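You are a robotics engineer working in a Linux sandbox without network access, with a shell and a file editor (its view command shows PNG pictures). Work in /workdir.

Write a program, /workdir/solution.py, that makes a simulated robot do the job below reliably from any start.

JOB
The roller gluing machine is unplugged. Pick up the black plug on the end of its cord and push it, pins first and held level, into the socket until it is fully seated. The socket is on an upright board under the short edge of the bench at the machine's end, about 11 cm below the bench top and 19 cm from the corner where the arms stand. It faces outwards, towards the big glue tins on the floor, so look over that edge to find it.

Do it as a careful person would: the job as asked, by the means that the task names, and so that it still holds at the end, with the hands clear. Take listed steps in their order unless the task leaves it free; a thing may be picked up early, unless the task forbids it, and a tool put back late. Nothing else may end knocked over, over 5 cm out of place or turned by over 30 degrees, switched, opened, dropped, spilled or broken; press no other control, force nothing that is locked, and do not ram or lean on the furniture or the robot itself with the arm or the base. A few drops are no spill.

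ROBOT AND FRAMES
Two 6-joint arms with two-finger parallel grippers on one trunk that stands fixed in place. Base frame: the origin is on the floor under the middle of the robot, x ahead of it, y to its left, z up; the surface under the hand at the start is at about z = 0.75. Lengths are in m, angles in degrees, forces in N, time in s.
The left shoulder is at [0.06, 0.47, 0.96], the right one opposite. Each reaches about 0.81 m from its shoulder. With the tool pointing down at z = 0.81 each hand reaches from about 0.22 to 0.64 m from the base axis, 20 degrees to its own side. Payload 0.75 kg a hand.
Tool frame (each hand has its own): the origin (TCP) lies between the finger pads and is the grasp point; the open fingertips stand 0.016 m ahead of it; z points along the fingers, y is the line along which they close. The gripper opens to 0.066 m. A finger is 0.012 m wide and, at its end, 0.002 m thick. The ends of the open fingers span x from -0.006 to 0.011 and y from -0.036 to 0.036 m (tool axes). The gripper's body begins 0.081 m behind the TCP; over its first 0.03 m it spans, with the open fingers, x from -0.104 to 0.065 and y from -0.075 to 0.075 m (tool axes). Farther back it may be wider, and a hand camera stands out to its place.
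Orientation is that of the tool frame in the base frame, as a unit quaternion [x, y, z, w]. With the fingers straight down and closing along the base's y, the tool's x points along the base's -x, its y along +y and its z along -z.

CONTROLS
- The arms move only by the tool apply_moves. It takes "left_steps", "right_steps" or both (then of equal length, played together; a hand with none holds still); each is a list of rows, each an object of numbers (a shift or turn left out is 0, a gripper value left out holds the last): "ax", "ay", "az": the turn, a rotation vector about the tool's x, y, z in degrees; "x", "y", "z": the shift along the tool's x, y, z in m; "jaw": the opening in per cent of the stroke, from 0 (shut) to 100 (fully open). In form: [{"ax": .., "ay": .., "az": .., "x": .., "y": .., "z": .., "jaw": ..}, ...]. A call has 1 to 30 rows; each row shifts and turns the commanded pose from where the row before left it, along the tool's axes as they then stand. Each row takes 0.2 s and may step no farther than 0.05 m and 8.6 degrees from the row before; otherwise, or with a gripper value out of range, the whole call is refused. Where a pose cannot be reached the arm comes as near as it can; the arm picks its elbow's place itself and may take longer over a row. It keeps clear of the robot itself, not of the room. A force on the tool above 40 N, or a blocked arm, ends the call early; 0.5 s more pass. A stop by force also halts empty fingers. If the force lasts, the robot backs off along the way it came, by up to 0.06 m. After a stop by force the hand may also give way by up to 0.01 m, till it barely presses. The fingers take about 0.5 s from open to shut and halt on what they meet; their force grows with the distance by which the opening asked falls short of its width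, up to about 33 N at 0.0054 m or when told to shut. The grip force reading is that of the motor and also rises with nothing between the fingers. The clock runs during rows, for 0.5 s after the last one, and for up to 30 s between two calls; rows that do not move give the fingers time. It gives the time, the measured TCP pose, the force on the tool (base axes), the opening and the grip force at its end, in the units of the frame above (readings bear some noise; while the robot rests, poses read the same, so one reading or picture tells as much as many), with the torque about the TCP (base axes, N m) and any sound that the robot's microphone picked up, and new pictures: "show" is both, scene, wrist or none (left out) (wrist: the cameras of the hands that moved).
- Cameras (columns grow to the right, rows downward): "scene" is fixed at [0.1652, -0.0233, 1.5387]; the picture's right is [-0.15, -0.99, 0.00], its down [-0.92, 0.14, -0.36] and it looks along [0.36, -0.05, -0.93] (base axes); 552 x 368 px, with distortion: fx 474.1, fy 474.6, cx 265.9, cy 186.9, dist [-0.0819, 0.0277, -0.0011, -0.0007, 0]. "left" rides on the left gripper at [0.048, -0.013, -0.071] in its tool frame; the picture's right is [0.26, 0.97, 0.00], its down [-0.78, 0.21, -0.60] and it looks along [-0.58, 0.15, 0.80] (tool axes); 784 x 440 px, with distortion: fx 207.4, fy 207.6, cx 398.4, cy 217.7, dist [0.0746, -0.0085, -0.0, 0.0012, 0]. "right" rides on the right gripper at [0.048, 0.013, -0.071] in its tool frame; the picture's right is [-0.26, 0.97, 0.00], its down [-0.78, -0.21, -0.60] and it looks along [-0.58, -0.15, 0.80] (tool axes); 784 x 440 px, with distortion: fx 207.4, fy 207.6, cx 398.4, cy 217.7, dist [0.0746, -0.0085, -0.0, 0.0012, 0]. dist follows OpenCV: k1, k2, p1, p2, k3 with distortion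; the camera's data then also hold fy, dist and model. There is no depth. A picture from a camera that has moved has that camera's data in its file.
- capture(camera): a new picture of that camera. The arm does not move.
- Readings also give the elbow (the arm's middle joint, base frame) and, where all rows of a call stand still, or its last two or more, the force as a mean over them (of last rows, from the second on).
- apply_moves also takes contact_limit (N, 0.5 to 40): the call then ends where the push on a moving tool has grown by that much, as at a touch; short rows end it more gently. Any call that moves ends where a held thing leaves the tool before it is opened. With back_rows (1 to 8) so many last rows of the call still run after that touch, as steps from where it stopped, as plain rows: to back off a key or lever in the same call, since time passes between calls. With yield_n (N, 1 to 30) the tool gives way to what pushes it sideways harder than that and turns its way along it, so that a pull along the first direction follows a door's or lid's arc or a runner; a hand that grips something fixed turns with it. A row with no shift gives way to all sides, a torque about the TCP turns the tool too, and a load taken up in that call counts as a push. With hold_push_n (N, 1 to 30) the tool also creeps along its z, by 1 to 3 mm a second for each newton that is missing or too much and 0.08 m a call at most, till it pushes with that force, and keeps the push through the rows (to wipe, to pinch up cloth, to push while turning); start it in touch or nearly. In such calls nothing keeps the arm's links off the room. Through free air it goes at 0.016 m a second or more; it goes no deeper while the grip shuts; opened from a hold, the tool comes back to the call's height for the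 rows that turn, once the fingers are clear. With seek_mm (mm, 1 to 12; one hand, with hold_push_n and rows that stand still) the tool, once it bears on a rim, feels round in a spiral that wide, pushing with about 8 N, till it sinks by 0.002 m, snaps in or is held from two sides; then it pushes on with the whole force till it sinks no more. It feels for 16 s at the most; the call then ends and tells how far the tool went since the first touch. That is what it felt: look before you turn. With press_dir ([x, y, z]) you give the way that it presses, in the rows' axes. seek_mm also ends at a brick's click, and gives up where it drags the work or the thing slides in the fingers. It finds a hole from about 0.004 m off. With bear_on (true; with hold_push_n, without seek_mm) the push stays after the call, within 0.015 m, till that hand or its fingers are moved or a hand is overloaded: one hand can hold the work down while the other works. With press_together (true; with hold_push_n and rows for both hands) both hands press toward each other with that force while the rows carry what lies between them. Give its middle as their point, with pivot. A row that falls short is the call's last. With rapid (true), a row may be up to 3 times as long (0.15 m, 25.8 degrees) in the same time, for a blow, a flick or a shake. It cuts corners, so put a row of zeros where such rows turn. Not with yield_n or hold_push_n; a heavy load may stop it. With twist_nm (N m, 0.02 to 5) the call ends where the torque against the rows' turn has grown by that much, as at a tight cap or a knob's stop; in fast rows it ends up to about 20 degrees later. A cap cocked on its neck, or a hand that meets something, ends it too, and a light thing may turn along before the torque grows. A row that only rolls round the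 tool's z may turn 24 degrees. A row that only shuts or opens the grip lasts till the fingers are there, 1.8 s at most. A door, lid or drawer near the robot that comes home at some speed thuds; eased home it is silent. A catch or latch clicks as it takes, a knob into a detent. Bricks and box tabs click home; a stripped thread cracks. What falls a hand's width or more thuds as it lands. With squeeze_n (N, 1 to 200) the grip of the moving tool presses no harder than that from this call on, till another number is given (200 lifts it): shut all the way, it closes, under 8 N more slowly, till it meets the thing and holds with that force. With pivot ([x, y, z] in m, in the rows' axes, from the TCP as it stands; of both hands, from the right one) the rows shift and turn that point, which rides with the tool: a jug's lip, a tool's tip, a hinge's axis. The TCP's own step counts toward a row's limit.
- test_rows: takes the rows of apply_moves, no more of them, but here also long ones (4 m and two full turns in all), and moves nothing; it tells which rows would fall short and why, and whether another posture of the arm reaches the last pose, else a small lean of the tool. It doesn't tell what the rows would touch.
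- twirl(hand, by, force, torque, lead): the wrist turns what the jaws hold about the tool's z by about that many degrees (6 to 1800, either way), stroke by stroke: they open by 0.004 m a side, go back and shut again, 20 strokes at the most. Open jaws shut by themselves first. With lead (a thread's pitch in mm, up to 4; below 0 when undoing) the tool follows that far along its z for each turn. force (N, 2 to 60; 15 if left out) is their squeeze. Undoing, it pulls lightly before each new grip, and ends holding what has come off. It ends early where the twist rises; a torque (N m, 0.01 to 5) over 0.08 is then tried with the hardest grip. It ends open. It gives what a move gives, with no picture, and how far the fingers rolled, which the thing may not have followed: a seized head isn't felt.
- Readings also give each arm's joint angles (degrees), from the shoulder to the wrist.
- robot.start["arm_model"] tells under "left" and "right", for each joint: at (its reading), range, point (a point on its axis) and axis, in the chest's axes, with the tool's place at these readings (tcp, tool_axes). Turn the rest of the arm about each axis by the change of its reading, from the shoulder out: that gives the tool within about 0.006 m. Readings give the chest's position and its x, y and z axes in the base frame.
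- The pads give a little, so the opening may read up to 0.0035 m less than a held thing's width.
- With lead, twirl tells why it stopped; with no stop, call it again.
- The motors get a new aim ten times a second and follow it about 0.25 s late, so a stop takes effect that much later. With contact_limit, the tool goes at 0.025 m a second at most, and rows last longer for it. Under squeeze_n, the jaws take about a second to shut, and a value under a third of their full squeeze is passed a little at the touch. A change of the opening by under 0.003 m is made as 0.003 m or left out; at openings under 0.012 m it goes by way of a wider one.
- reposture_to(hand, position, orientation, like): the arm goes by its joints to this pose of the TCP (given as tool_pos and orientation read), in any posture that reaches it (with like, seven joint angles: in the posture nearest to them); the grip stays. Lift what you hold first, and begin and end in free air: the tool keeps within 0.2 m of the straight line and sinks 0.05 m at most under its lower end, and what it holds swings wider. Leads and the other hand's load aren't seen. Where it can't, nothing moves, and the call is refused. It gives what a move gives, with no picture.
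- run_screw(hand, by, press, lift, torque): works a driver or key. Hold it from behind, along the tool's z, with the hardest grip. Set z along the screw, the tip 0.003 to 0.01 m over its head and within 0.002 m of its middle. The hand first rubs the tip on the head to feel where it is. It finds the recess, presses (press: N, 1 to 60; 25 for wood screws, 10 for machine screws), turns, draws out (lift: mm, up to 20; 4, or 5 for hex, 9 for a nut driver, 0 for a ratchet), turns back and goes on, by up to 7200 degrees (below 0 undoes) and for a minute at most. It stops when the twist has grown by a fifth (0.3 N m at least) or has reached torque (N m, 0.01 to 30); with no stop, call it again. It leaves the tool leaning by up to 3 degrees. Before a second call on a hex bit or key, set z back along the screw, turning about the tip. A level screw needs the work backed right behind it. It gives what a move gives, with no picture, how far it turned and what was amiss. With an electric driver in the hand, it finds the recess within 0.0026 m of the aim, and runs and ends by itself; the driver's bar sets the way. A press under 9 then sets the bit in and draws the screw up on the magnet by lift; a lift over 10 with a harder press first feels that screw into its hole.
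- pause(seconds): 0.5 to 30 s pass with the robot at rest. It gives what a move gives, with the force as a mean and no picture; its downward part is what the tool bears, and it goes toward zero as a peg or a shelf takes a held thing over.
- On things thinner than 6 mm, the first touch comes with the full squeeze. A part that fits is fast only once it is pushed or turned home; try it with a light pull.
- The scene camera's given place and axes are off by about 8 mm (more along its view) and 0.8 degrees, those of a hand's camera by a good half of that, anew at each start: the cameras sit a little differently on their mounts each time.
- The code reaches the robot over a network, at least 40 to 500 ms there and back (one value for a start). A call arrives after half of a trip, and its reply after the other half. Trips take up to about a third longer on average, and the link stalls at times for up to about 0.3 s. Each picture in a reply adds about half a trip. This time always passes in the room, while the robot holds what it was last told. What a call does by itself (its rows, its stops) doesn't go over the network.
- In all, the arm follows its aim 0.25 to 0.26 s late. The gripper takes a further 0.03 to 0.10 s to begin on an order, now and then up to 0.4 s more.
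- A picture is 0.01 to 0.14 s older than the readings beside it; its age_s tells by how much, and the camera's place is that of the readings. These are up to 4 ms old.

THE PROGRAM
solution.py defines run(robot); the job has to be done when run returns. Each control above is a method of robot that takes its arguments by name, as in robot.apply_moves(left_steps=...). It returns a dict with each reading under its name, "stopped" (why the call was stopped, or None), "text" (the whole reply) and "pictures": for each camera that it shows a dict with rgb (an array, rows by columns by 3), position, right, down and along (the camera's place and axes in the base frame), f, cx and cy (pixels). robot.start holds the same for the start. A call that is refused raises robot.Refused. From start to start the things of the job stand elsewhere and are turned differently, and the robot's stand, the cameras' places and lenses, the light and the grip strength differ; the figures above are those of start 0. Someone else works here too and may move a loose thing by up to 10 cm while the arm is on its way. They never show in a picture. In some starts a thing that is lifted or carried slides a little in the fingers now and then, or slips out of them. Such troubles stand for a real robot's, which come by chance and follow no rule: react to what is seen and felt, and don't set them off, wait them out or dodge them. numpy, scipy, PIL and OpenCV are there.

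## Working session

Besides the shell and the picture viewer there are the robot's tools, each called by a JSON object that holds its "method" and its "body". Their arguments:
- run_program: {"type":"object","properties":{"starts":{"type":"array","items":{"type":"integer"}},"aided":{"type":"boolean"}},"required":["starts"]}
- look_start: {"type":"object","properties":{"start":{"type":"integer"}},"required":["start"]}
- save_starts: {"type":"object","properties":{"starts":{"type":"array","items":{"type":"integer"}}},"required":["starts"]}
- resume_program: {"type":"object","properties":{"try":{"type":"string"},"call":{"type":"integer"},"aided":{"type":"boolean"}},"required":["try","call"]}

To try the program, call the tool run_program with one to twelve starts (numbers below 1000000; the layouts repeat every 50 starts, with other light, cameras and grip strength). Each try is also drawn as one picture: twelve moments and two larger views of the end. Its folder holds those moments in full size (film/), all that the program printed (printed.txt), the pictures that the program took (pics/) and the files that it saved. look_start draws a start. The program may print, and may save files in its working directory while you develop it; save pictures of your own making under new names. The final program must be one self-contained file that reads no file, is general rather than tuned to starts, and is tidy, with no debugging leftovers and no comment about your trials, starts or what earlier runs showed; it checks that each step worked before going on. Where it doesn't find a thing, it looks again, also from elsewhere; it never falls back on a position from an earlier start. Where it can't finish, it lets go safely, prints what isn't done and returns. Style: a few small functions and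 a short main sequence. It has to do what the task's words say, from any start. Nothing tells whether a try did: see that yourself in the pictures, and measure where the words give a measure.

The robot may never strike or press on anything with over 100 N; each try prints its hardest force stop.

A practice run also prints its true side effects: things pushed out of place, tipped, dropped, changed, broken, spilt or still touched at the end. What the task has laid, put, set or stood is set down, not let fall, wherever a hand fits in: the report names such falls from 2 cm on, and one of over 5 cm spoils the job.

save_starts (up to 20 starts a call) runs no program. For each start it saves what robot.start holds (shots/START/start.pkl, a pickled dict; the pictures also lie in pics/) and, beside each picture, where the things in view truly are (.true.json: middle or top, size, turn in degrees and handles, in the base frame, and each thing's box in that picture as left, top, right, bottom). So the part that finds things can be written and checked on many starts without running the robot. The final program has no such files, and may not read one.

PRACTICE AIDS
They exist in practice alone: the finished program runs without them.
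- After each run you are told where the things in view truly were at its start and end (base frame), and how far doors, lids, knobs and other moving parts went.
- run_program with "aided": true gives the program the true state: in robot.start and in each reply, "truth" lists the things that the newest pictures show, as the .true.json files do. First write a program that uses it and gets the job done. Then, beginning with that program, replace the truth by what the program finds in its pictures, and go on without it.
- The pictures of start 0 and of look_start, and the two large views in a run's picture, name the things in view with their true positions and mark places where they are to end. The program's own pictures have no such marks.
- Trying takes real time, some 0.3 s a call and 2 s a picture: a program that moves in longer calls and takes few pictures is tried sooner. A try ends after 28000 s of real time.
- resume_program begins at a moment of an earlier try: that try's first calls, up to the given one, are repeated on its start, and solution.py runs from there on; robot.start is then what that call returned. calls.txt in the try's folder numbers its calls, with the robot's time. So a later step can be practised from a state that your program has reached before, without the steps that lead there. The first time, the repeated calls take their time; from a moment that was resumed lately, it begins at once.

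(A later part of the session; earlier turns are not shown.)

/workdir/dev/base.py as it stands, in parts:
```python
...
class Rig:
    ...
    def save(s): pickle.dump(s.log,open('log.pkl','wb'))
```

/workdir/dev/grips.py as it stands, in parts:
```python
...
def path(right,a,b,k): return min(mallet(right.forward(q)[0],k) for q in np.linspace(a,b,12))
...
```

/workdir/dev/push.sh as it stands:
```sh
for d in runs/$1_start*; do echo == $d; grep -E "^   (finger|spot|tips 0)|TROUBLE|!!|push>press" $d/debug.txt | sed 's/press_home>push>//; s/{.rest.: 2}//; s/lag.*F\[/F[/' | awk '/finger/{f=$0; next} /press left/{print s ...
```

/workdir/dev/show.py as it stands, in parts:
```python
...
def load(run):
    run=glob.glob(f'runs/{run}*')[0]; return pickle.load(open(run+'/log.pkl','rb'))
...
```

{"method": "run_program", "body": {"starts": [220,211,215,201,225,226,227,228,205,209,79]}}

```text
start 220: the program ran to its end; ended at 120 s after 77 calls; force stops 0; side effects: none; picture: runs/042_start220/film.png
truly, at the start (base frame, m): roller gluing machine plug middle [0.31, -0.077, 0.769], turned -84.0 degrees; socket middle [0.43, -0.002, 0.64], turned -180.0 degrees; wooden mallet middle [0.694, -0.316, 0.804], turned 151.0 degrees; tangle of rubber bands middle [0.615, -0.12, 0.769], turned 105.0 degrees; roller gluing machine cord middle [0.501, -0.002, 0.67]; tangle of rubber bands middle [0.637, -0.204, 0.769], turned 105.0 degrees
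truly, at the end (base frame, m): roller gluing machine plug middle [0.43, 0.013, 0.64], turned 1.0 degrees; socket middle [0.43, -0.002, 0.64], turned -180.0 degrees; roller gluing machine cord middle [0.542, 0.016, 0.703]; tangle of rubber bands middle [0.615, -0.12, 0.769], turned 105.0 degrees; white work tray middle [0.565, -0.385, 0.765], turned 90.0 degrees; batch card middle [0.552, -0.57, 0.759], turned 99.0 degrees; glued block of batch cards middle [0.548, -0.575, 0.755], turned 92.0 degrees; tangle of rubber bands middle [0.673, -0.105, 0.769], turned 105.0 degrees; wooden mallet middle [0.694, -0.316, 0.804], turned 151.0 degrees; rubber stamp middle [0.545, -0.7, 0.79], turned 90.0 degrees; tangle of rubber bands middle [0.637, -0.204, 0.769], turned 105.0 degrees; rubber band tin middle [0.666, -0.195, 0.769], turned 105.0 degrees; yellow pull ring middle [0.671, -0.459, 0.752], turned 98.0 degrees; glue pot lid middle [0.72, -0.409, 0.834], turned 90.0 degrees; tangle of rubber bands middle [0.695, -0.187, 0.769], turned 105.0 degrees; tangle of rubber bands middle [0.659, -0.285, 0.769], turned 105.0 degrees
The plug is seated in the socket.

start 211: the program ran to its end; ended at 190 s after 118 calls; force stops 0; side effects: none; picture: runs/042_start211/film.png
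truly, at the start (base frame, m): roller gluing machine plug middle [0.457, -0.192, 0.77], turned 68.0 degrees; socket middle [0.43, -0.052, 0.64], turned -180.0 degrees; wooden mallet middle [0.694, -0.366, 0.804], turned 151.0 degrees; white work tray middle [0.565, -0.435, 0.765], turned 90.0 degrees; tangle of rubber bands middle [0.637, -0.254, 0.769], turned 105.0 degrees; tangle of rubber bands middle [0.615, -0.17, 0.769], turned 105.0 degrees; tangle of rubber bands middle [0.659, -0.335, 0.769], turned 105.0 degrees; rubber band tin middle [0.666, -0.245, 0.769], turned 105.0 degrees
truly, at the end (base frame, m): roller gluing machine plug middle [0.43, -0.037, 0.64], turned 0.0 degrees; socket middle [0.43, -0.052, 0.64], turned -180.0 degrees; tangle of rubber bands middle [0.615, -0.17, 0.769], turned 105.0 degrees; roller gluing machine cord middle [0.66, -0.041, 0.584]; white work tray middle [0.565, -0.435, 0.765], turned 90.0 degrees; wooden mallet middle [0.694, -0.366, 0.804], turned 151.0 degrees; tangle of rubber bands middle [0.673, -0.155, 0.769], turned 105.0 degrees; batch card middle [0.552, -0.62, 0.759], turned 99.0 degrees; glued block of batch cards middle [0.548, -0.625, 0.755], turned 92.0 degrees; tangle of rubber bands middle [0.637, -0.254, 0.769], turned 105.0 degrees; tangle of rubber bands middle [0.659, -0.335, 0.769], turned 105.0 degrees; rubber band tin middle [0.666, -0.245, 0.769], turned 105.0 degrees; glue pot lid middle [0.72, -0.459, 0.834], turned 90.0 degrees; yellow pull ring middle [0.671, -0.509, 0.752], turned 98.0 degrees; rubber stamp middle [0.545, -0.75, 0.79], turned 90.0 degrees; tangle of rubber bands middle [0.695, -0.237, 0.769], turned 105.0 degrees
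Once more: the plug left the right hand.
The plug is seated in the socket.

start 215: the program ran to its end; ended at 141 s after 85 calls; force stops 0; side effects: none; picture: runs/042_start215/film.png
truly, at the start (base frame, m): roller gluing machine plug middle [0.377, -0.032, 0.769], turned 8.0 degrees; socket middle [0.48, -0.002, 0.64], turned -180.0 degrees; wooden mallet middle [0.745, -0.316, 0.804], turned 151.0 degrees; tangle of rubber bands middle [0.665, -0.12, 0.769], turned 105.0 degrees; tangle of rubber bands middle [0.687, -0.203, 0.769], turned 105.0 degrees; white work tray middle [0.615, -0.385, 0.765], turned 90.0 degrees; tangle of rubber bands middle [0.709, -0.284, 0.769], turned 105.0 degrees; rubber band tin middle [0.716, -0.194, 0.769], turned 105.0 degrees; roller gluing machine cord middle [0.615, 0.003, 0.647]; tangle of rubber bands middle [0.723, -0.105, 0.769], turned 105.0 degrees
truly, at the end (base frame, m): roller gluing machine plug middle [0.48, 0.012, 0.64], turned 0.0 degrees; socket middle [0.48, -0.002, 0.64], turned -180.0 degrees; tangle of rubber bands middle [0.665, -0.12, 0.769], turned 105.0 degrees; roller gluing machine cord middle [0.692, -0.021, 0.567]; tangle of rubber bands middle [0.723, -0.105, 0.769], turned 105.0 degrees; white work tray middle [0.615, -0.385, 0.765], turned 90.0 degrees; batch card middle [0.602, -0.57, 0.759], turned 99.0 degrees; glued block of batch cards middle [0.598, -0.575, 0.755], turned 92.0 degrees; wooden mallet middle [0.745, -0.316, 0.804], turned 151.0 degrees; tangle of rubber bands middle [0.687, -0.203, 0.769], turned 105.0 degrees; rubber stamp middle [0.595, -0.7, 0.79], turned 90.0 degrees; rubber band tin middle [0.716, -0.194, 0.769], turned 105.0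 degrees; tangle of rubber bands middle [0.745, -0.187, 0.769], turned 105.0 degrees
The plug is seated in the socket.

start 201: the program ran to its end; ended at 154 s after 82 calls; force stops 0; side effects: none; picture: runs/042_start201/film.png
truly, at the start (base frame, m): roller gluing machine plug middle [0.493, -0.085, 0.771], turned -123.0 degrees; socket middle [0.48, -0.002, 0.64], turned -180.0 degrees; wooden mallet middle [0.745, -0.316, 0.804], turned 151.0 degrees; white work tray middle [0.615, -0.385, 0.765], turned 90.0 degrees; tangle of rubber bands middle [0.665, -0.12, 0.769], turned 105.0 degrees; tangle of rubber bands middle [0.687, -0.203, 0.769], turned 105.0 degrees; tangle of rubber bands middle [0.709, -0.284, 0.769], turned 105.0 degrees
truly, at the end (base frame, m): roller gluing machine plug middle [0.48, 0.012, 0.64], turned 0.0 degrees; socket middle [0.48, -0.002, 0.64], turned -180.0 degrees; roller gluing machine cord middle [0.655, 0.015, 0.63]; tangle of rubber bands middle [0.665, -0.12, 0.769], turned 105.0 degrees; tangle of rubber bands middle [0.723, -0.105, 0.769], turned 105.0 degrees; white work tray middle [0.615, -0.385, 0.765], turned 90.0 degrees; batch card middle [0.602, -0.57, 0.759], turned 99.0 degrees; glued block of batch cards middle [0.598, -0.575, 0.755], turned 92.0 degrees; tangle of rubber bands middle [0.687, -0.203, 0.769], turned 105.0 degrees; wooden mallet middle [0.745, -0.316, 0.804], turned 151.0 degrees; rubber band tin middle [0.716, -0.194, 0.769], turned 105.0 degrees; rubber stamp middle [0.595, -0.7, 0.79], turned 90.0 degrees; tangle of rubber bands middle [0.745, -0.187, 0.769], turned 105.0 degrees
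The plug is seated in the socket.

start 225: the program ran to its end; ended at 120 s after 76 calls; force stops 0; side effects: none; picture: runs/042_start225/film.png
truly, at the start (base frame, m): roller gluing machine plug middle [0.415, -0.074, 0.771], turned 102.0 degrees; socket middle [0.43, -0.002, 0.64], turned -180.0 degrees; wooden mallet middle [0.694, -0.316, 0.804], turned 151.0 degrees; white work tray middle [0.565, -0.385, 0.765], turned 90.0 degrees; tangle of rubber bands middle [0.637, -0.204, 0.769], turned 105.0 degrees; tangle of rubber bands middle [0.615, -0.12, 0.769], turned 105.0 degrees; tangle of rubber bands middle [0.659, -0.285, 0.769], turned 105.0 degrees; rubber band tin middle [0.666, -0.195, 0.769], turned 105.0 degrees; tangle of rubber bands middle [0.695, -0.187, 0.769], turned 105.0 degrees; tangle of rubber bands middle [0.673, -0.105, 0.769], turned 105.0 degrees; tangle of rubber bands middle [0.717, -0.269, 0.769], turned 105.0 degrees; glue pot lid middle [0.72, -0.409, 0.834], turned 90.0 degrees; yellow glue pot middle [0.72, -0.409, 0.793], turned 90.0 degrees; yellow pull ring middle [0.671, -0.459, 0.752], turned 98.0 degrees; leather strip middle [0.768, -0.202, 0.751], turned 110.0 degrees; batch card middle [0.552, -0.57, 0.759], turned 99.0 degrees
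truly, at the end (base frame, m): roller gluing machine plug middle [0.43, 0.012, 0.64], turned -1.0 degrees; socket middle [0.43, -0.002, 0.64], turned -180.0 degrees; tangle of rubber bands middle [0.615, -0.12, 0.769], turned 105.0 degrees; roller gluing machine cord middle [0.656, -0.016, 0.574]; white work tray middle [0.565, -0.385, 0.765], turned 90.0 degrees; batch card middle [0.552, -0.57, 0.759], turned 99.0 degrees; glued block of batch cards middle [0.548, -0.575, 0.755], turned 92.0 degrees; tangle of rubber bands middle [0.673, -0.105, 0.769], turned 105.0 degrees; wooden mallet middle [0.694, -0.316, 0.804], turned 151.0 degrees; rubber stamp middle [0.545, -0.7, 0.79], turned 90.0 degrees; tangle of rubber bands middle [0.637, -0.204, 0.769], turned 105.0 degrees; rubber band tin middle [0.666, -0.195, 0.769], turned 105.0 degrees; yellow pull ring middle [0.671, -0.459, 0.752], turned 98.0 degrees; glue pot lid middle [0.72, -0.409, 0.834], turned 90.0 degrees; tangle of rubber bands middle [0.695, -0.187, 0.769], turned 105.0 degrees; tangle of rubber bands middle [0.659, -0.285, 0.769], turned 105.0 degrees
The plug is seated in the socket.

start 226: the program ran to its end; ended at 143 s after 92 calls; force stops 0; side effects: none; picture: runs/042_start226/film.png
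truly, at the start (base frame, m): roller gluing machine plug middle [0.494, -0.135, 0.771], turned -157.0 degrees; socket middle [0.48, 0.048, 0.64], turned -180.0 degrees; wooden mallet middle [0.744, -0.266, 0.804], turned 151.0 degrees; white work tray middle [0.615, -0.335, 0.765], turned 90.0 degrees; tangle of rubber bands middle [0.709, -0.235, 0.769], turned 105.0 degrees; tangle of rubber bands middle [0.687, -0.154, 0.769], turned 105.0 degrees; batch card middle [0.602, -0.52, 0.759], turned 99.0 degrees; glue pot lid middle [0.77, -0.359, 0.834], turned 90.0 degrees; glued block of batch cards middle [0.598, -0.525, 0.755], turned 92.0 degrees; tangle of rubber bands middle [0.665, -0.07, 0.769], turned 105.0 degrees; rubber band tin middle [0.716, -0.145, 0.769], turned 105.0 degrees; yellow pull ring middle [0.721, -0.409, 0.752], turned 98.0 degrees; yellow glue pot middle [0.77, -0.359, 0.793], turned 90.0 degrees; tangle of rubber bands middle [0.767, -0.219, 0.769], turned 105.0 degrees; tangle of rubber bands middle [0.745, -0.137, 0.769], turned 105.0 degrees; tangle of rubber bands middle [0.723, -0.055, 0.769], turned 105.0 degrees
truly, at the end (base frame, m): roller gluing machine plug middle [0.48, 0.062, 0.64], turned 0.0 degrees; socket middle [0.48, 0.048, 0.64], turned -180.0 degrees; roller gluing machine cord middle [0.698, 0.057, 0.591]; tangle of rubber bands middle [0.665, -0.07, 0.769], turned 105.0 degrees; tangle of rubber bands middle [0.723, -0.055, 0.769], turned 105.0 degrees; batch card middle [0.602, -0.52, 0.759], turned 99.0 degrees; glued block of batch cards middle [0.598, -0.525, 0.755], turned 92.0 degrees; white work tray middle [0.615, -0.335, 0.765], turned 90.0 degrees; rubber stamp middle [0.595, -0.65, 0.79],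 turned 90.0 degrees; tangle of rubber bands middle [0.687, -0.154, 0.769], turned 105.0 degrees; rubber band tin middle [0.716, -0.145, 0.769], turned 105.0 degrees; tangle of rubber bands middle [0.745, -0.137, 0.769], turned 105.0 degrees; wooden mallet middle [0.744, -0.266, 0.804], turned 151.0 degrees
The plug is seated in the socket.

start 227: the program ran to its end; ended at 337 s after 204 calls; force stops 0; side effects: none; picture: runs/042_start227/film.png
truly, at the start (base frame, m): roller gluing machine plug middle [0.378, -0.165, 0.77], turned 64.0 degrees; socket middle [0.48, -0.052, 0.64], turned -180.0 degrees; wooden mallet middle [0.744, -0.366, 0.804], turned 151.0 degrees; white work tray middle [0.615, -0.435, 0.765], turned 90.0 degrees; tangle of rubber bands middle [0.687, -0.254, 0.769], turned 105.0 degrees; tangle of rubber bands middle [0.665, -0.17, 0.769], turned 105.0 degrees; tangle of rubber bands middle [0.709, -0.335, 0.769], turned 105.0 degrees; rubber band tin middle [0.716, -0.245, 0.769], turned 105.0 degrees; batch card middle [0.602, -0.62, 0.759], turned 99.0 degrees; tangle of rubber bands middle [0.745, -0.237, 0.769], turned 105.0 degrees; glue pot lid middle [0.77, -0.459, 0.834], turned 90.0 degrees; tangle of rubber bands middle [0.723, -0.155, 0.769], turned 105.0 degrees; tangle of rubber bands middle [0.767, -0.319, 0.769], turned 105.0 degrees; yellow pull ring middle [0.721, -0.509, 0.752], turned 98.0 degrees; yellow glue pot middle [0.77, -0.459, 0.793], turned 90.0 degrees
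truly, at the end (base frame, m): roller gluing machine plug middle [0.48, -0.038, 0.64], turned -1.0 degrees; socket middle [0.48, -0.052, 0.64], turned -180.0 degrees; tangle of rubber bands middle [0.665, -0.17, 0.769], turned 105.0 degrees; roller gluing machine cord middle [0.696, -0.057, 0.563]; tangle of rubber bands middle [0.723, -0.155, 0.769], turned 105.0 degrees; white work tray middle [0.615, -0.435, 0.765], turned 90.0 degrees; wooden mallet middle [0.744, -0.366, 0.804], turned 151.0 degrees; batch card middle [0.602, -0.62, 0.759], turned 99.0 degrees; glued block of batch cards middle [0.598, -0.625, 0.755], turned 92.0 degrees; tangle of rubber bands middle [0.687, -0.254, 0.769], turned 105.0 degrees; rubber band tin middle [0.716, -0.245, 0.769], turned 105.0 degrees; tangle of rubber bands middle [0.745, -0.237, 0.769], turned 105.0 degrees
Once more: the plug left the right hand.
Once more: the plug was not lifted.
The plug is seated in the socket.

start 228: the program ran to its end; ended at 151 s after 84 calls; force stops 0; side effects: none; picture: runs/042_start228/film.png
truly, at the start (base frame, m): roller gluing machine plug middle [0.326, -0.056, 0.769], turned 26.0 degrees; socket middle [0.43, 0.048, 0.64], turned -180.0 degrees; roller gluing machine cord middle [0.567, 0.039, 0.678]; wooden mallet middle [0.694, -0.266, 0.804], turned 151.0 degrees; tangle of rubber bands middle [0.615, -0.07, 0.769], turned 105.0 degrees; tangle of rubber bands middle [0.673, -0.055, 0.769], turned 105.0 degrees
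truly, at the end (base frame, m): roller gluing machine plug middle [0.43, 0.062, 0.64], turned 0.0 degrees; socket middle [0.43, 0.048, 0.64], turned -180.0 degrees; tangle of rubber bands middle [0.615, -0.07, 0.769], turned 105.0 degrees; batch card middle [0.552, -0.52, 0.759], turned 99.0 degrees; glued block of batch cards middle [0.548, -0.525, 0.755], turned 92.0 degrees; roller gluing machine cord middle [0.647, 0.041, 0.563]; tangle of rubber bands middle [0.673, -0.055, 0.769], turned 105.0 degrees; white work tray middle [0.565, -0.335, 0.765], turned 90.0 degrees; rubber stamp middle [0.545, -0.65, 0.79], turned 90.0 degrees; wooden mallet middle [0.694, -0.266, 0.804], turned 151.0 degrees; tangle of rubber bands middle [0.637, -0.154, 0.769], turned 105.0 degrees; rubber band tin middle [0.666, -0.145, 0.769], turned 105.0 degrees; yellow pull ring middle [0.671, -0.409, 0.752], turned 98.0 degrees; tangle of rubber bands middle [0.695, -0.137, 0.769], turned 105.0 degrees; glue pot lid middle [0.72, -0.359, 0.834], turned 90.0 degrees; tally sheet middle [0.687, -0.507, 0.764], its own corners [[0.772, -0.577, 0.763], [0.781, -0.45, 0.764], [0.602, -0.437, 0.764], [0.593, -0.565, 0.763]], 100% lying open
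The plug is seated in the socket.

start 205: the program ran to its end; ended at 148 s after 78 calls; force stops 0; side effects: none; picture: runs/042_start205/film.png
truly, at the start (base frame, m): roller gluing machine plug middle [0.492, -0.132, 0.771], turned 168.0 degrees; socket middle [0.48, -0.002, 0.64], turned -180.0 degrees; wooden mallet middle [0.744, -0.316, 0.804], turned 151.0 degrees; white work tray middle [0.615, -0.385, 0.765], turned 90.0 degrees; tangle of rubber bands middle [0.687, -0.204, 0.769], turned 105.0 degrees; tangle of rubber bands middle [0.665, -0.12, 0.769], turned 105.0 degrees; tangle of rubber bands middle [0.709, -0.285, 0.769], turned 105.0 degrees; rubber band tin middle [0.716, -0.195, 0.769], turned 105.0 degrees; tangle of rubber bands middle [0.745, -0.187, 0.769], turned 105.0 degrees; tangle of rubber bands middle [0.723, -0.105, 0.769], turned 105.0 degrees; tangle of rubber bands middle [0.767, -0.269, 0.769], turned 105.0 degrees; glue pot lid middle [0.77, -0.409, 0.834], turned 90.0 degrees
truly, at the end (base frame, m): roller gluing machine plug middle [0.48, 0.012, 0.64], turned -1.0 degrees; socket middle [0.48, -0.002, 0.64], turned -180.0 degrees; tangle of rubber bands middle [0.665, -0.12, 0.769], turned 105.0 degrees; roller gluing machine cord middle [0.701, -0.005, 0.572]; tangle of rubber bands middle [0.723, -0.105, 0.769], turned 105.0 degrees; white work tray middle [0.615, -0.385, 0.765], turned 90.0 degrees; batch card middle [0.602, -0.57, 0.759], turned 99.0 degrees; glued block of batch cards middle [0.598, -0.575, 0.755], turned 92.0 degrees; tangle of rubber bands middle [0.687, -0.204, 0.769], turned 105.0 degrees; wooden mallet middle [0.744, -0.316, 0.804], turned 151.0 degrees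; rubber band tin middle [0.716, -0.195, 0.769], turned 105.0 degrees; rubber stamp middle [0.595, -0.7, 0.79], turned 90.0 degrees; tangle of rubber bands middle [0.745, -0.187, 0.769], turned 105.0 degrees
The plug is seated in the socket.

start 209: the program ran to its end; ended at 204 s after 141 calls; force stops 0; side effects: none; picture: runs/042_start209/film.png
truly, at the start (base frame, m): roller gluing machine plug middle [0.523, -0.136, 0.771], turned -85.0 degrees; socket middle [0.53, -0.052, 0.64], turned -180.0 degrees; wooden mallet middle [0.794, -0.366, 0.804], turned 151.0 degrees
truly, at the end (base frame, m): roller gluing machine plug middle [0.53, -0.038, 0.64], turned 1.0 degrees; socket middle [0.53, -0.052, 0.64], turned -180.0 degrees; roller gluing machine cord middle [0.666, -0.025, 0.671]; tangle of rubber bands middle [0.715, -0.17, 0.769], turned 105.0 degrees; tangle of rubber bands middle [0.773, -0.155, 0.769], turned 105.0 degrees; white work tray middle [0.665, -0.435, 0.765], turned 90.0 degrees; tangle of rubber bands middle [0.737, -0.254, 0.769], turned 105.0 degrees; rubber band tin middle [0.766, -0.245, 0.769], turned 105.0 degrees; wooden mallet middle [0.794, -0.366, 0.804], turned 151.0 degrees; batch card middle [0.652, -0.62, 0.759], turned 99.0 degrees; glued block of batch cards middle [0.648, -0.625, 0.755], turned 92.0 degrees; tangle of rubber bands middle [0.795, -0.237, 0.769], turned 105.0 degrees
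The plug is seated in the socket.

start 79: the program ran to its end; ended at 153 s after 91 calls; force stops 0; side effects: none; picture: runs/042_start79/film.png
truly, at the start (base frame, m): roller gluing machine plug middle [0.557, -0.243, 0.771], turned 115.0 degrees; socket middle [0.53, -0.052, 0.64], turned -180.0 degrees; wooden mallet middle [0.795, -0.366, 0.804], turned 151.0 degrees
truly, at the end (base frame, m): roller gluing machine plug middle [0.53, -0.037, 0.64], turned 1.0 degrees; socket middle [0.53, -0.052, 0.64], turned -180.0 degrees; roller gluing machine cord middle [0.752, -0.039, 0.577]; tangle of rubber bands middle [0.715, -0.17, 0.769], turned 105.0 degrees; tangle of rubber bands middle [0.773, -0.155, 0.769], turned 105.0 degrees; white work tray middle [0.665, -0.435, 0.765], turned 90.0 degrees; tangle of rubber bands middle [0.738, -0.253, 0.769], turned 105.0 degrees; rubber band tin middle [0.766, -0.244, 0.769], turned 105.0 degrees; wooden mallet middle [0.795, -0.366, 0.804], turned 151.0 degrees; batch card middle [0.652, -0.62, 0.759], turned 99.0 degrees; glued block of batch cards middle [0.648, -0.625, 0.755], turned 92.0 degrees; tangle of rubber bands middle [0.795, -0.237, 0.769], turned 105.0 degrees
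The plug is seated in the socket.
```

```bash
cd /workdir; grep -H "!!\|TROUBLE" runs/042_*/debug.txt | sed 's/fetch_and_start>//' | cut -c1-200; python dev/runs_stat.py 042; sh dev/push.sh 042 | awk '/==/{p=($2~/220|211|start79/)} p' | cut -c1-150
```

```text
runs/042_start201/debug.txt:  !! 77 press_home>push>press>drive None snap []
runs/042_start205/debug.txt:  !! 73 press_home>push>press>drive None snap []
runs/042_start209/debug.txt:  !! 136 press_home>push>press>drive None snap []
runs/042_start211/debug.txt:  !! 14 pick_up>go>reach>lead_to>drive stopped in row 5 (right hand): the held thing left the tool; the commanded pose is now the measured one None []
runs/042_start211/debug.txt:TROUBLE the plug left the right hand
runs/042_start211/debug.txt:  !! 113 press_home>push>press>drive None snap []
runs/042_start215/debug.txt:  !! 80 press_home>push>press>drive None snap []
runs/042_start220/debug.txt:  !! 72 press_home>push>press>drive None snap []
runs/042_start225/debug.txt:  !! 71 press_home>push>press>drive None snap []
runs/042_start226/debug.txt:  !! 87 press_home>push>press>drive None snap []
runs/042_start227/debug.txt:  !! 14 pick_up>go>reach>lead_to>drive stopped in row 5 (right hand): the held thing left the tool; the commanded pose is now the measured one None []
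runs/042_start227/debug.txt:TROUBLE the plug left the right hand
runs/042_start227/debug.txt:  !! 39 pick_up>go>reach>lead_to>drive stopped in row 4 (right hand): the held thing left the tool; the commanded pose is now the measured one None []
runs/042_start227/debug.txt:TROUBLE the plug was not lifted
runs/042_start227/debug.txt:  !! 199 press_home>push>press>drive None snap []
runs/042_start228/debug.txt:  !! 79 press_home>push>press>drive None snap []
runs/042_start79/debug.txt:  !! 86 press_home>push>press>drive None snap []
14
0 11 10 land [-0.4  0.2 -0.9] [0.6 0.4 1.2] F3 [-0.9  0.5 -2.7] [1.1 0.6 1.3]
1 2 1 land [-0.7  0.1 -1.2] [0.9 0.3 0.4] F3 [-0.4  0.1 -1.9] [0.8 0.6 0.1]
2 1 1 land [-1.2  0.7 -1.5] [0. 0. 0.] F3 [-0.7  0.2 -3.2] [0. 0. 0.]
fails
042_start227 0 [-1.3  1.2  2.3] [-4.3  1.8 -0. ] [-3.7  1.1 -0.8] [-3.6  0.9 -0.9]
042_start227 1 [-1.6 -0.2 -0.8] [-1.1 -0.4 -2. ] [-0.7 -0.2 -2.5] [-0.4 -0.1 -2.4]
in [-0.2  0.3] [0.2 0.4]
== runs/042_start211
  !! 14 fetch_and_start>pick_up>go>reach>lead_to>drive stopped in row 5 (right hand): the held thing left the tool; the commanded pose is now the meas
TROUBLE the plug left the right hand
   tips 0.7 [  1.    1.2 -11.2  -0.2  -2.1  -0.2] 
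   tips 0.69 [  1.8   1.6 -12.7  -0.3  -2.5  -0.2] 
   spot [ 0. -0.]
finger 6 [-0.4  0.2 34.7  1.   0.7  0.4]   c111 press left p[423.3  -4.9 654.6] q[  49.7   62.    81.4  108.2    9.1 -137.8] F[-5.4 14.1 12.9] 
finger 12 [-0.6 -0.1 33.5  1.1  0.9  0.4]   c112 press left p[423.2  -8.3 656.8] q[  49.9   62.    81.   108.2    9.3 -137.9] F[-4.3 17.5 12.7] 
  !! 113 press>drive None snap []
finger 17 [-0.7 -2.3 29.9  0.7  1.2  0.2]   c113 press left p[427.3 -12.8 661.4] q[  49.9   62.    80.1  107.6    9.1 -136.8] F[-2.6 24.5 15.6] 
   tips 0.71 [ -0.1  -0.4 -17.7  -0.4   0.4   1. ] 
== runs/042_start220
   tips 0.65 [  1.    1.2 -12.3  -0.3  -1.5   0.5] 
   tips 0.69 [ -0.5   0.7 -11.5  -0.3   0.1   1.1] 
   spot [ 0. -0.]
finger 6 [-0.5  1.4 34.6  0.7  1.1  2.2]   c70 press left p[411.1  54.4 643.4] q[  46.7   58.1   93.6  129.9   11.2 -164.6] F[-5.2 11.2  8.5] 
finger 12 [-1.7  1.  33.   0.7  1.4  2.1]   c71 press left p[411.5  51.2 644.9] q[  46.9   58.1   93.1  128.5   11.1 -162.9] F[-5.  19.3  8.9] 
  !! 72 press>drive None snap []
finger 17 [-1.2 -0.7 29.8  0.4  1.3  2.2]   c72 press left p[415.2  46.4 648.4] q[  46.8   58.1   92.1  126.5   11.  -161. ] F[-5.2 25.7 12.4] 
   tips 0.72 [ -0.1   0.3 -19.   -0.4   0.5   0.8] 
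== runs/042_start79
   tips 0.78 [ -0.7   0.3 -12.1  -0.7   0.1   1.4] 
   tips 0.79 [ -0.5   0.2 -12.2  -0.6   0.2   1.4] 
   spot [-5.  -7.3]
finger 6 [ 0.3 -1.  33.8  2.4 -1.7  0.1]   c68 press left p[524.9   7.1 660.8] q[ 45.   68.9  66.2  32.1  -0.9 -57.7] F[-10.3   5.2  12.8] 
finger 12 [ 1.1 -1.4 31.   2.1 -1.5  0.3]   c69 press left p[526.1   5.4 661.3] q[ 45.   69.1  65.6  26.9  -0.9 -52.2] F[-11.8   9.1  15.2] 
finger 17 [ 2.2 -1.9 29.1  1.7 -1.6  0.3]   c70 press left p[526.5   4.7 661.2] q[ 45.1  69.3  65.4  37.8  -1.  -63. ] F[-12.5  12.   17.5] 
finger 22 [ 2.6 -1.8 28.4  1.7 -1.7  0.2]   c71 press left p[527.4   3.8 661. ] q[ 45.1  69.5  64.9  29.1  -0.8 -54.6] F[-13.3  14.5  18.4] 
finger 27 [ 3.4 -1.6 27.4  1.6 -1.5  0.1]   c72 press left p[527.3   3.7 661.1] q[ 45.1  69.5  65.   27.8  -0.8 -53. ] F[-9.5 15.  16.1] 
finger 32 [ 3.4 -1.7 27.3  1.4 -1.7  0.3]   c73 press left p[528.5   1.8 662.9] q[ 45.1  69.6  64.6  31.5  -0.9 -57.1] F[-9.3 16.1 16. ] 
finger 38 [ 4.4 -3.6 25.2  1.3 -1.4 -0.2]   c74 press left p[528.6   1.7 663.1] q[ 45.1  69.6  64.5  29.8  -0.9 -55.1] F[-10.8  19.3  16.8] 
   tips 0.78 [ -0.2  -0.7 -17.3  -0.7   0.5   0.7] 
   tips 0.79 [  0.3  -0.8 -18.   -1.4   0.4   0.3] 
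   spot [-4.4 -6.5]
finger 6 [ 0.2 -0.9 27.4  1.9 -1.6  0.4]   c83 press left p[523.7   2.3 659.5] q[ 45.4  69.5  65.4  26.7  -1.3 -51.9] F[-13.4   6.8  13.1] 
finger 12 [-0.6 -1.  24.8  2.  -1.2  0.4]   c84 press left p[524.1   1.7 659.5] q[ 45.4  69.6  65.1  24.2  -1.  -49.1] F[-16.3  11.8  16.1] 
finger 17 [-0.2 -1.  24.1  1.8 -1.3  0.6]   c85 press left p[524.4   1.7 659.5] q[ 45.4  69.6  65.   37.   -1.  -61.8] F[-17.4  13.8  18.3] 
  !! 86 press>drive None snap []
finger 22 [ 0.1 -1.  24.1  1.9 -1.4  0.6]   c86 press left p[524.    0.9 659.7] q[ 45.4  69.7  64.8  15.3  -0.6 -40.4] F[-12.8  13.9  16.4] 
   tips 0.8 [ -0.1  -0.6 -18.3  -0.7   0.2   0.6] 
```

```bash
cd /workdir && for s in 042_start227 042_start211 041_start219; do echo == $s; grep "^grip\|hover>follow\|pick_up>take\|pick_up>go\|pick_up>reach\|TROUBLE" runs/$s/debug.txt | sed 's/fetch_and_start>//; s/>reach>lead_to//; s/lag.*w\([0-9]\)/w\1/' | cut -c1-150; done
```

```text
== 042_start227
grip [0.  9.4 9.4] [ 0.  -0.5 -0.9] [45.8 31.2 99.3 -5.2 48.2 74.7] [ 28.9  34.1  91.   37.1  53.4 -98.4] True
  c7 pick_up right p[ 391.3 -147.7  885.2] q[46.1 19.2 99.6 -5.9 48.6 74.9] w66.0 F[ -9.6 -10.8   0. ] 
c9 t22 #10 pick_up>hover>follow plug 0.85 at [ 379.8 -166.9  779.6] [65.9 26.8 -1.5] d [-0.3  0.3  0.6  1.  -0.9  1.2] (0.2s) 
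c11 t24 #12 pick_up>hover>follow plug 0.85 at [ 380.8 -167.5  779.8] [65.8 27.6 -1.4] d [-0.  -0.9  0.7  0.9  0.1 -0.1] (0.1s) 
  c12 pick_up>go right p[ 378.4 -166.6  792.9] q[44.6 30.7 99.8 -2.9 47.4 71.6] w66.0 F[1.9 2.4 6.2] {'stride': 0.015}
  c13 pick_up>take>grip right p[ 378.3 -167.   792.3] q[44.5 30.8 99.9 -2.8 47.4 71.3] w35.0 F[0.1 1.  8.5] {'jaw': 0, 'rest': 2}
  !! 14 pick_up>go>drive stopped in row 5 (right hand): the held thing left the tool; the commanded pose is now the measured one None []
  c14 pick_up>go right p[ 379.3 -167.9  833. ] q[44.6 26.  98.7 -3.3 53.1 71.6] w0.0 F[ 3.3  3.3 -0.2] {'stride': 0.015}
  c15 pick_up right p[ 449.9 -144.4  881.8] q[ 28.9  28.2  90.6  37.   53.8 -97.8] w0.0 F[-13.7  -6.4   2.4] {'stride': 0.02}
TROUBLE the plug left the right hand
grip [0.  9.4 9.4] [ 0.  -0.5 -0.9] [45.6 34.6 92.9 -7.4 52.  66.3] [ 28.9  34.1  91.   37.1  53.4 -98.4] True
  c31 pick_up right p[ 412.5 -139.6  888.9] q[45.4 22.5 93.4 -6.9 51.8 65.3] w66.0 F[ -8.9 -11.6   0. ] 
c33 t78 #23 pick_up>hover>follow plug 0.84 at [ 401.1 -157.5  779.2] [74.  25.   0.2] d [-0.2 -0.7 -0.1  0.5 -1.6  1.2] (0.2s) 
c35 t81 #25 pick_up>hover>follow plug 0.81 at [ 401.8 -158.   779.6] [73.9 25.4  0.1] d [-0.2 -0.6  0.7  0.4 -0.2 -0.1] (0.1s) 
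  c36 pick_up>go right p[ 398.3 -154.1  793.5] q[44.7 33.7 94.2 -5.2 49.4 63.6] w66.0 F[0.8 2.9 5.8] {'stride': 0.015}
  c37 pick_up>go right p[ 396.4 -156.1  790.9] q[44.8 34.  94.2 -5.2 49.9 63.9] w66.0 F[-0.9  0.4  3.1] {'stride': 0.015}
  c38 pick_up>take>grip right p[ 395.8 -157.2  791.3] q[44.7 33.9 94.2 -5.  50.3 63.6] w35.0 F[-3.4 -2.9  3.7] {'jaw': 0, 'rest': 2}
  !! 39 pick_up>go>drive stopped in row 4 (right hand): the held thing left the tool; the commanded pose is now the measured one None []
  c39 pick_up>go right p[ 394.4 -159.2  827.9] q[44.6 29.8 93.3 -4.7 55.7 62.9] w0.0 F[3.  2.9 1.6] {'stride': 0.015}
TROUBLE the plug was not lifted
grip [ 0.  13.2  7.4] [ 0.  -0.7 -0.7] [ 50.8  33.1  98.5 -27.6  44.9  85.8] [  23.4   36.7   94.1   56.2   57.3 -117.1] True
  c55 pick_up right p[ 414.3 -136.2  890.8] q[ 51.1  20.8  99.  -27.7  45.1  85.8] w66.0 F[ -8.6 -12.1   1.2] 
c57 t128 #36 pick_up>hover>follow plug 0.83 at [ 409.8 -158.5  778.8] [73.1 26.1 -0.3] d [-1.7 -0.7 -0.9  1.4 -2.  -0.2] (0.2s) 
c59 t131 #38 pick_up>hover>follow plug 0.82 at [ 410.9 -158.6  779.3] [73.1 26.1 -0.9] d [ 0.3 -0.8  1.  -0.1 -0.6  0.1] (0.1s) 
  c60 pick_up>go right p[ 401.8 -154.7  790.9] q[ 50.   32.5  99.6 -25.8  42.7  85.5] w66.0 F[1.3 3.  5.8] {'stride': 0.015}
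  c61 pick_up>take>grip right p[ 402.6 -155.   790.5] q[ 49.9  32.5  99.7 -25.9  42.3  85.7] w35.0 F[1.3 3.4 7.9] {'jaw': 0, 'rest': 2}
  c62 pick_up>go right p[ 403.7 -158.8  827. ] q[ 49.6  28.   99.2 -24.1  47.1  82.7] w35.0 F[  1.9   2.4 -10. ] {'stride': 0.015}
  c63 pick_up right p[ 451.  -152.2  878. ] q[  23.    30.7   94.    55.8   57.9 -117. ] w35.0 F[-13.8  -4.3   2.4] {'stride': 0.02}
  c64 pick_up right p[ 442.5 -153.   828.5] q[  23.3   36.7   93.9   56.3   57.1 -117.5] w35.0 F[-9.7 -6.3  4.1] {'stride': 0.02}
== 042_start211
grip [ 0.  13.2  7.4] [ 0.  -0.7 -0.7] [ 43.9  35.5  94.7 -29.8  46.4  85.8] [  27.1   27.3  112.8   63.8   50.4 -125.6] True
  c7 pick_up right p[ 470.3 -175.6  891.4] q[ 43.7  23.7  94.7 -29.3  46.4  85.2] w65.9 F[-10.5 -11.7  -0.1] 
c9 t19 #9 pick_up>hover>follow plug 0.84 at [ 461.9 -192.2  780.2] [67.1 24.1 -0.3] d [ 3.8  1.3  1.3  1.3 -2.6  0.3] (0.2s) 
c11 t22 #11 pick_up>hover>follow plug 0.82 at [ 460.8 -192.5  780.2] [67.7 24.5 -1.1] d [-0.7  0.8 -0.4  0.4 -0.5  0.5] (0.1s) 
  c12 pick_up>go right p[ 453.7 -190.2  792.6] q[ 42.8  34.5  95.7 -26.9  43.7  84.2] w65.9 F[2.3 3.4 5.2] {'stride': 0.015}
  c13 pick_up>take>grip right p[ 453.3 -190.8  791.4] q[ 42.8  34.6  95.8 -26.8  43.7  84.2] w35.1 F[0.1 0.4 4.8] {'jaw': 0, 'rest': 2}
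  !! 14 pick_up>go>drive stopped in row 5 (right hand): the held thing left the tool; the commanded pose is now the measured one None []
  c14 pick_up>go right p[ 454.9 -189.9  831.4] q[ 42.8  30.3  94.4 -24.8  48.8  81.2] w0.0 F[4.5 5.5 1.3] {'stride': 0.015}
  c15 pick_up right p[ 372.5 -154.4  873.7] q[  27.3   20.8  113.    63.2   50.5 -124.9] w0.0 F[11.5  6.3 -7.7] {'stride': 0.02}
TROUBLE the plug left the right hand
grip [ 0.  13.2  7.4] [ 0.  -0.7 -0.7] [ 42.8  36.8  91.7 -28.   45.7  80.1] [  27.1   27.3  112.8   63.8   50.4 -125.6] True
  c31 pick_up right p[ 483.4 -167.9  896.7] q[ 42.8  24.8  92.  -27.7  45.5  79.9] w65.8 F[-11.2 -11.2  -0.2] 
c33 t74 #22 pick_up>hover>follow plug 0.84 at [ 477.  -184.1  780.2] [70.  23.8 -0.2] d [ 4.2  0.5  0.5  0.5 -2.  -0.4] (0.2s) 
c35 t76 #24 pick_up>hover>follow plug 0.82 at [ 476.  -184.2  780.5] [70.2 24.2 -0.8] d [-0.4  0.9 -0.   0.3 -0.6  0.2] (0.1s) 
  c36 pick_up>go right p[ 466.5 -179.8  794.2] q[ 42.6  36.3  91.9 -26.1  44.4  80.5] w65.8 F[3.1 4.3 5.7] {'stride': 0.015}
  c37 pick_up>go right p[ 467.  -180.3  793.4] q[ 42.5  36.4  91.9 -26.1  44.3  80.5] w65.8 F[0.9 3.  5.3] {'stride': 0.015}
  c38 pick_up>take>grip right p[ 467.3 -180.8  793.3] q[ 42.4  36.4  92.  -26.1  44.3  80.5] w35.0 F[1.  2.3 5.2] {'jaw': 0, 'rest': 2}
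  c39 pick_up>go right p[ 465.8 -182.8  828.4] q[ 42.4  32.5  91.  -23.9  49.5  77.3] w35.0 F[-1.3 -0.8 -9.8] {'stride': 0.015}
  c40 pick_up right p[ 375.8 -157.4  870.6] q[  26.7   21.2  112.9   63.2   50.3 -125.2] w35.1 F[11.7  7.3 -8. ] {'stride': 0.02}
  c41 pick_up right p[ 364.8 -160.1  829.9] q[  26.9   27.   112.8   63.6   50.7 -125.5] w35.1 F[-11.4  -5.6   2.2] {'stride': 0.02}
== 041_start219
grip [3.3 6.5 9.7] [-0.2 -0.3 -0.9] [  36.6   47.6   70.4   22.8   69.2 -143.8] [ 38.4  35.2  85.5  23.   53.4 -79.5] True
  c7 pick_up right p[444.1 -95.8 899.3] q[  36.6   35.8   70.5   22.4   69.3 -143.6] w65.9 F[-18.2 -12.2  -1.8] 
c9 t26 #10 pick_up>hover>follow plug 0.84 at [ 420.2 -106.5  779.6] [-97.5   3.4   1.3] d [ 1.5  0.8 -2.9  2.4  1.8 -0.3] (0.2s) 
c11 t29 #12 pick_up>hover>follow plug 0.78 at [ 419.4 -107.7  780. ] [-97.2   4.    0.1] d [ 1.3 -0.7  0.4  0.5 -1.2  0.3] (0.1s) 
  c12 pick_up>go right p[ 424.1 -112.1  788. ] q[  37.    45.8   74.4   21.8   64.6 -144.4] w65.9 F[-0.3 -0.9  5.1] {'stride': 0.015}
  c13 pick_up>go right p[ 425.  -111.4  791.2] q[  37.    45.7   73.8   21.7   65.2 -144.7] w65.9 F[-4.3 -3.4 -6.4] {'stride': 0.015}
  c14 pick_up>take>grip right p[ 425.1 -111.3  791.4] q[  37.    45.7   73.8   21.7   65.3 -144.6] w37.3 F[-2.5 -1.6 -2. ] {'jaw': 0, 'rest': 2}
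  !! 15 pick_up>go>drive stopped in row 3 (right hand): the held thing left the tool; the commanded pose is now the measured one None []
  c15 pick_up>go right p[ 425.3 -111.7  828.3] q[  37.    42.2   72.6   20.7   69.8 -142.9] w0.0 F[7.3 5.2 1. ] {'stride': 0.015}
  !! 16 pick_up>drive stopped in row 1 (right hand): the held thing left the tool; the commanded pose is now the measured one None []
  c16 pick_up right p[ 425.5 -111.9  825.3] q[  37.    42.3   73.1   20.8   69.  -139.9] w0.0 F[ 0.8  1.6 -1.2] {'stride': 0.02}
TROUBLE the plug left the right hand
grip [0.  9.4 9.4] [ 0.  -0.5 -0.9] [  36.3   56.3   54.6   20.7   87.2 -129.2] [ 34.6  34.7  89.8  37.2  51.  -93.3] True
  c32 pick_up right p[444.1 -98.2 899.7] q[  36.5   44.6   54.2   20.6   87.5 -128.6] w65.9 F[-22.8 -16.   -2.7] 
c34 t88 #22 pick_up>hover>follow plug 0.87 at [ 417.7 -112.5  779.2] [-109.1    4.8    1.4] d [ 0.8  0.5 -3.2  1.9  3.3 -0.7] (0.3s) 
c36 t92 #24 pick_up>hover>follow plug 0.81 at [ 417.2 -113.7  779.7] [-108.9    5.5    1.5] d [ 1.3 -0.   0.6  0.6  0.2  0.2] (0.2s) 
  c37 pick_up>go right p[ 426.5 -118.3  789.1] q[  35.9   52.3   62.4   21.    79.5 -131.8] w65.9 F[-11.2  -6.8   4. ] {'stride': 0.015}
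  c38 pick_up>go right p[ 423.5 -116.7  787.3] q[  36.2   52.7   62.1   21.    79.9 -131.7] w65.9 F[-18.2 -14.    2.4] {'stride': 0.015}
  c39 pick_up>go right p[ 426.1 -117.1  792. ] q[  36.    52.2   62.    20.9   80.1 -131.9] w65.9 F[-0.6  0.5 -9.4] {'stride': 0.015}
  c40 pick_up>go right p[ 426.7 -117.1  792.4] q[  36.    52.1   62.    20.9   79.9 -131.8] w65.9 F[2.9 2.7 5.1] {'stride': 0.015}
  c41 pick_up>go right p[ 423.6 -116.4  788.4] q[  36.3   52.6   62.1   20.9   80.  -131.8] w65.9 F[-14.4 -10.6   3.1] {'stride': 0.015}
  c42 pick_up>take>grip right p[ 423.2 -115.9  788.4] q[  36.3   52.6   62.1   20.9   79.9 -131.8] w35.1 F[-4.9 -3.4  3. ] {'jaw': 0, 'rest': 2}
  c43 pick_up>go right p[ 423.3 -115.1  828. ] q[  36.4   49.2   60.6   20.7   84.7 -130.4] w35.1 F[-1.4  0.1 -9.6] {'stride': 0.015}
  c44 pick_up right p[ 429.3 -103.2  887.6] q[ 34.5  28.3  89.4  36.6  51.6 -93.5] w35.1 F[17.4 12.9 -5.7] {'stride': 0.02}
  c45 pick_up right p[ 420.  -110.7  829.8] q[ 34.4  34.6  90.   37.   50.9 -93.4] w35.1 F[3.5 1.8 5.1] {'stride': 0.02}
```

```bash
cd /workdir && cat > /tmp/lay.py <<'E'
import json,numpy as np,glob,pickle,sys
sys.path.insert(0,'/tmp'); from sol import *
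np.set_printoptions(precision=3,suppress=True)
R=[]
for s in range(30):
    th={}
    for f in glob.glob(f'shots/{s}/pics/000_*.true.json'):
        for t in json.load(open(f))['things']: th[t['name']]=t
    if 'roller gluing machine plug' not in th: print(s,'gone'); continue
    p=th['roller gluing machine plug']; m=th['wooden mallet']['centre']
    k=np.array(m[:2])+(-0.2645,0.314)
    R.append((s,*k,*p['centre'][:2],p['yaw'],p['tilt']))
    print(s,k,np.array(p['centre'][:2]),'rel',np.array(p['centre'][:2])-k,p['yaw'],p['tilt'],'dR %.2f dL %.2f'%(np.hypot(p['centre'][0]-.06,p['centre'][1]+.47),np.hypot(p['centre'][0]-.06,p['centre'][1]-.47)))
np.save('/tmp/lay.npy',R)
E
python /tmp/lay.py; sed -n 1,40p dev/sweep.py
```

```text
0 [ 0.53  -0.002] [ 0.467 -0.085] rel [-0.063 -0.083] -4.0 21 dR 0.56 dL 0.69
1 [ 0.479 -0.002] [ 0.493 -0.085] rel [ 0.014 -0.083] -123.0 4 dR 0.58 dL 0.70
2 [0.429 0.048] [ 0.475 -0.037] rel [ 0.046 -0.085] 89.0 0 dR 0.60 dL 0.66
3 [ 0.479 -0.002] [ 0.443 -0.06 ] rel [-0.036 -0.058] -55.0 45 dR 0.56 dL 0.65
4 [0.479 0.048] [ 0.511 -0.056] rel [ 0.032 -0.104] -125.0 1 dR 0.61 dL 0.69
5 [ 0.479 -0.002] [ 0.492 -0.132] rel [ 0.013 -0.13 ] 168.0 0 dR 0.55 dL 0.74
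6 [ 0.479 -0.002] [ 0.482 -0.089] rel [ 0.003 -0.087] 101.0 0 dR 0.57 dL 0.70
7 [ 0.429 -0.002] [ 0.447 -0.17 ] rel [ 0.018 -0.168] 151.0 5 dR 0.49 dL 0.75
8 [ 0.479 -0.002] [ 0.396 -0.041] rel [-0.083 -0.039] -54.0 45 dR 0.54 dL 0.61
9 [ 0.53  -0.052] [ 0.523 -0.135] rel [-0.007 -0.083] -85.0 6 dR 0.57 dL 0.76
10 [ 0.429 -0.052] [ 0.326 -0.178] rel [-0.103 -0.126] 14.0 27 dR 0.39 dL 0.70
11 [ 0.429 -0.052] [ 0.457 -0.192] rel [ 0.028 -0.14 ] 68.0 25 dR 0.48 dL 0.77
12 [ 0.429 -0.002] [ 0.452 -0.167] rel [ 0.023 -0.165] 116.0 14 dR 0.50 dL 0.75
13 [0.48  0.048] [ 0.396 -0.082] rel [-0.084 -0.13 ] -163.0 1 dR 0.51 dL 0.65
14 [ 0.48  -0.002] [ 0.483 -0.047] rel [ 0.003 -0.045] 91.0 0 dR 0.60 dL 0.67
15 [ 0.479 -0.002] [ 0.377 -0.032] rel [-0.102 -0.03 ] 8.0 27 dR 0.54 dL 0.59
16 [ 0.53  -0.002] [ 0.519 -0.174] rel [-0.011 -0.172] 170.0 3 dR 0.55 dL 0.79
17 [ 0.429 -0.002] [ 0.393 -0.076] rel [-0.036 -0.074] -167.0 5 dR 0.52 dL 0.64
import sys,numpy as np
sys.path.insert(0,'/tmp'); from sol import *
from scipy.spatial import cKDTree
np.set_printoptions(precision=1,suppress=True,linewidth=200)
def fill(P,n=4000):
    rng=np.random.default_rng(0); w=rng.dirichlet(np.full(len(P),0.15),n); return np.vstack([P,w@P])
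def sdf(p):  # plug body, own frame
    q=np.abs(p)-np.array([12,14,6])*MM; return np.linalg.norm(np.maximum(q,0),axis=1)+np.minimum(q.max(1),0)-0.006
def sdb(p):
    return np.hypot(np.hypot(p[:,0],p[:,2])-0,np.maximum(0,np.abs(p[:,1]+0.04)-0.02))-0.0055
for g in ((50,30),(46,35),(42,40)):
    G=boot_grip(*g); T=aim(G[:3,2],(0,1,1))@shift(0.002,0,-0.016)
    print(g,'closing axis',T[:3,1])
    for k in (6,10,14,18,22):
        out=[]
        for w in (66,56,46,36,26,16,6):
            P=carry(shift(z=0.012+k*MM)@T,np.vstack([fill(f) for f in fingers(w*MM,16,-30)]))
            out.append(min(sdf(P).min(),sdb(P).min())/MM)
        print('  gap',k,np.array(out))Traceback (most recent call last):
  File "/tmp/lay.py", line 10, in <module>
    p=th['roller gluing machine plug']; m=th['wooden mallet']['centre']
                                          ~~^^^^^^^^^^^^^^^^^
KeyError: 'wooden mallet'
```

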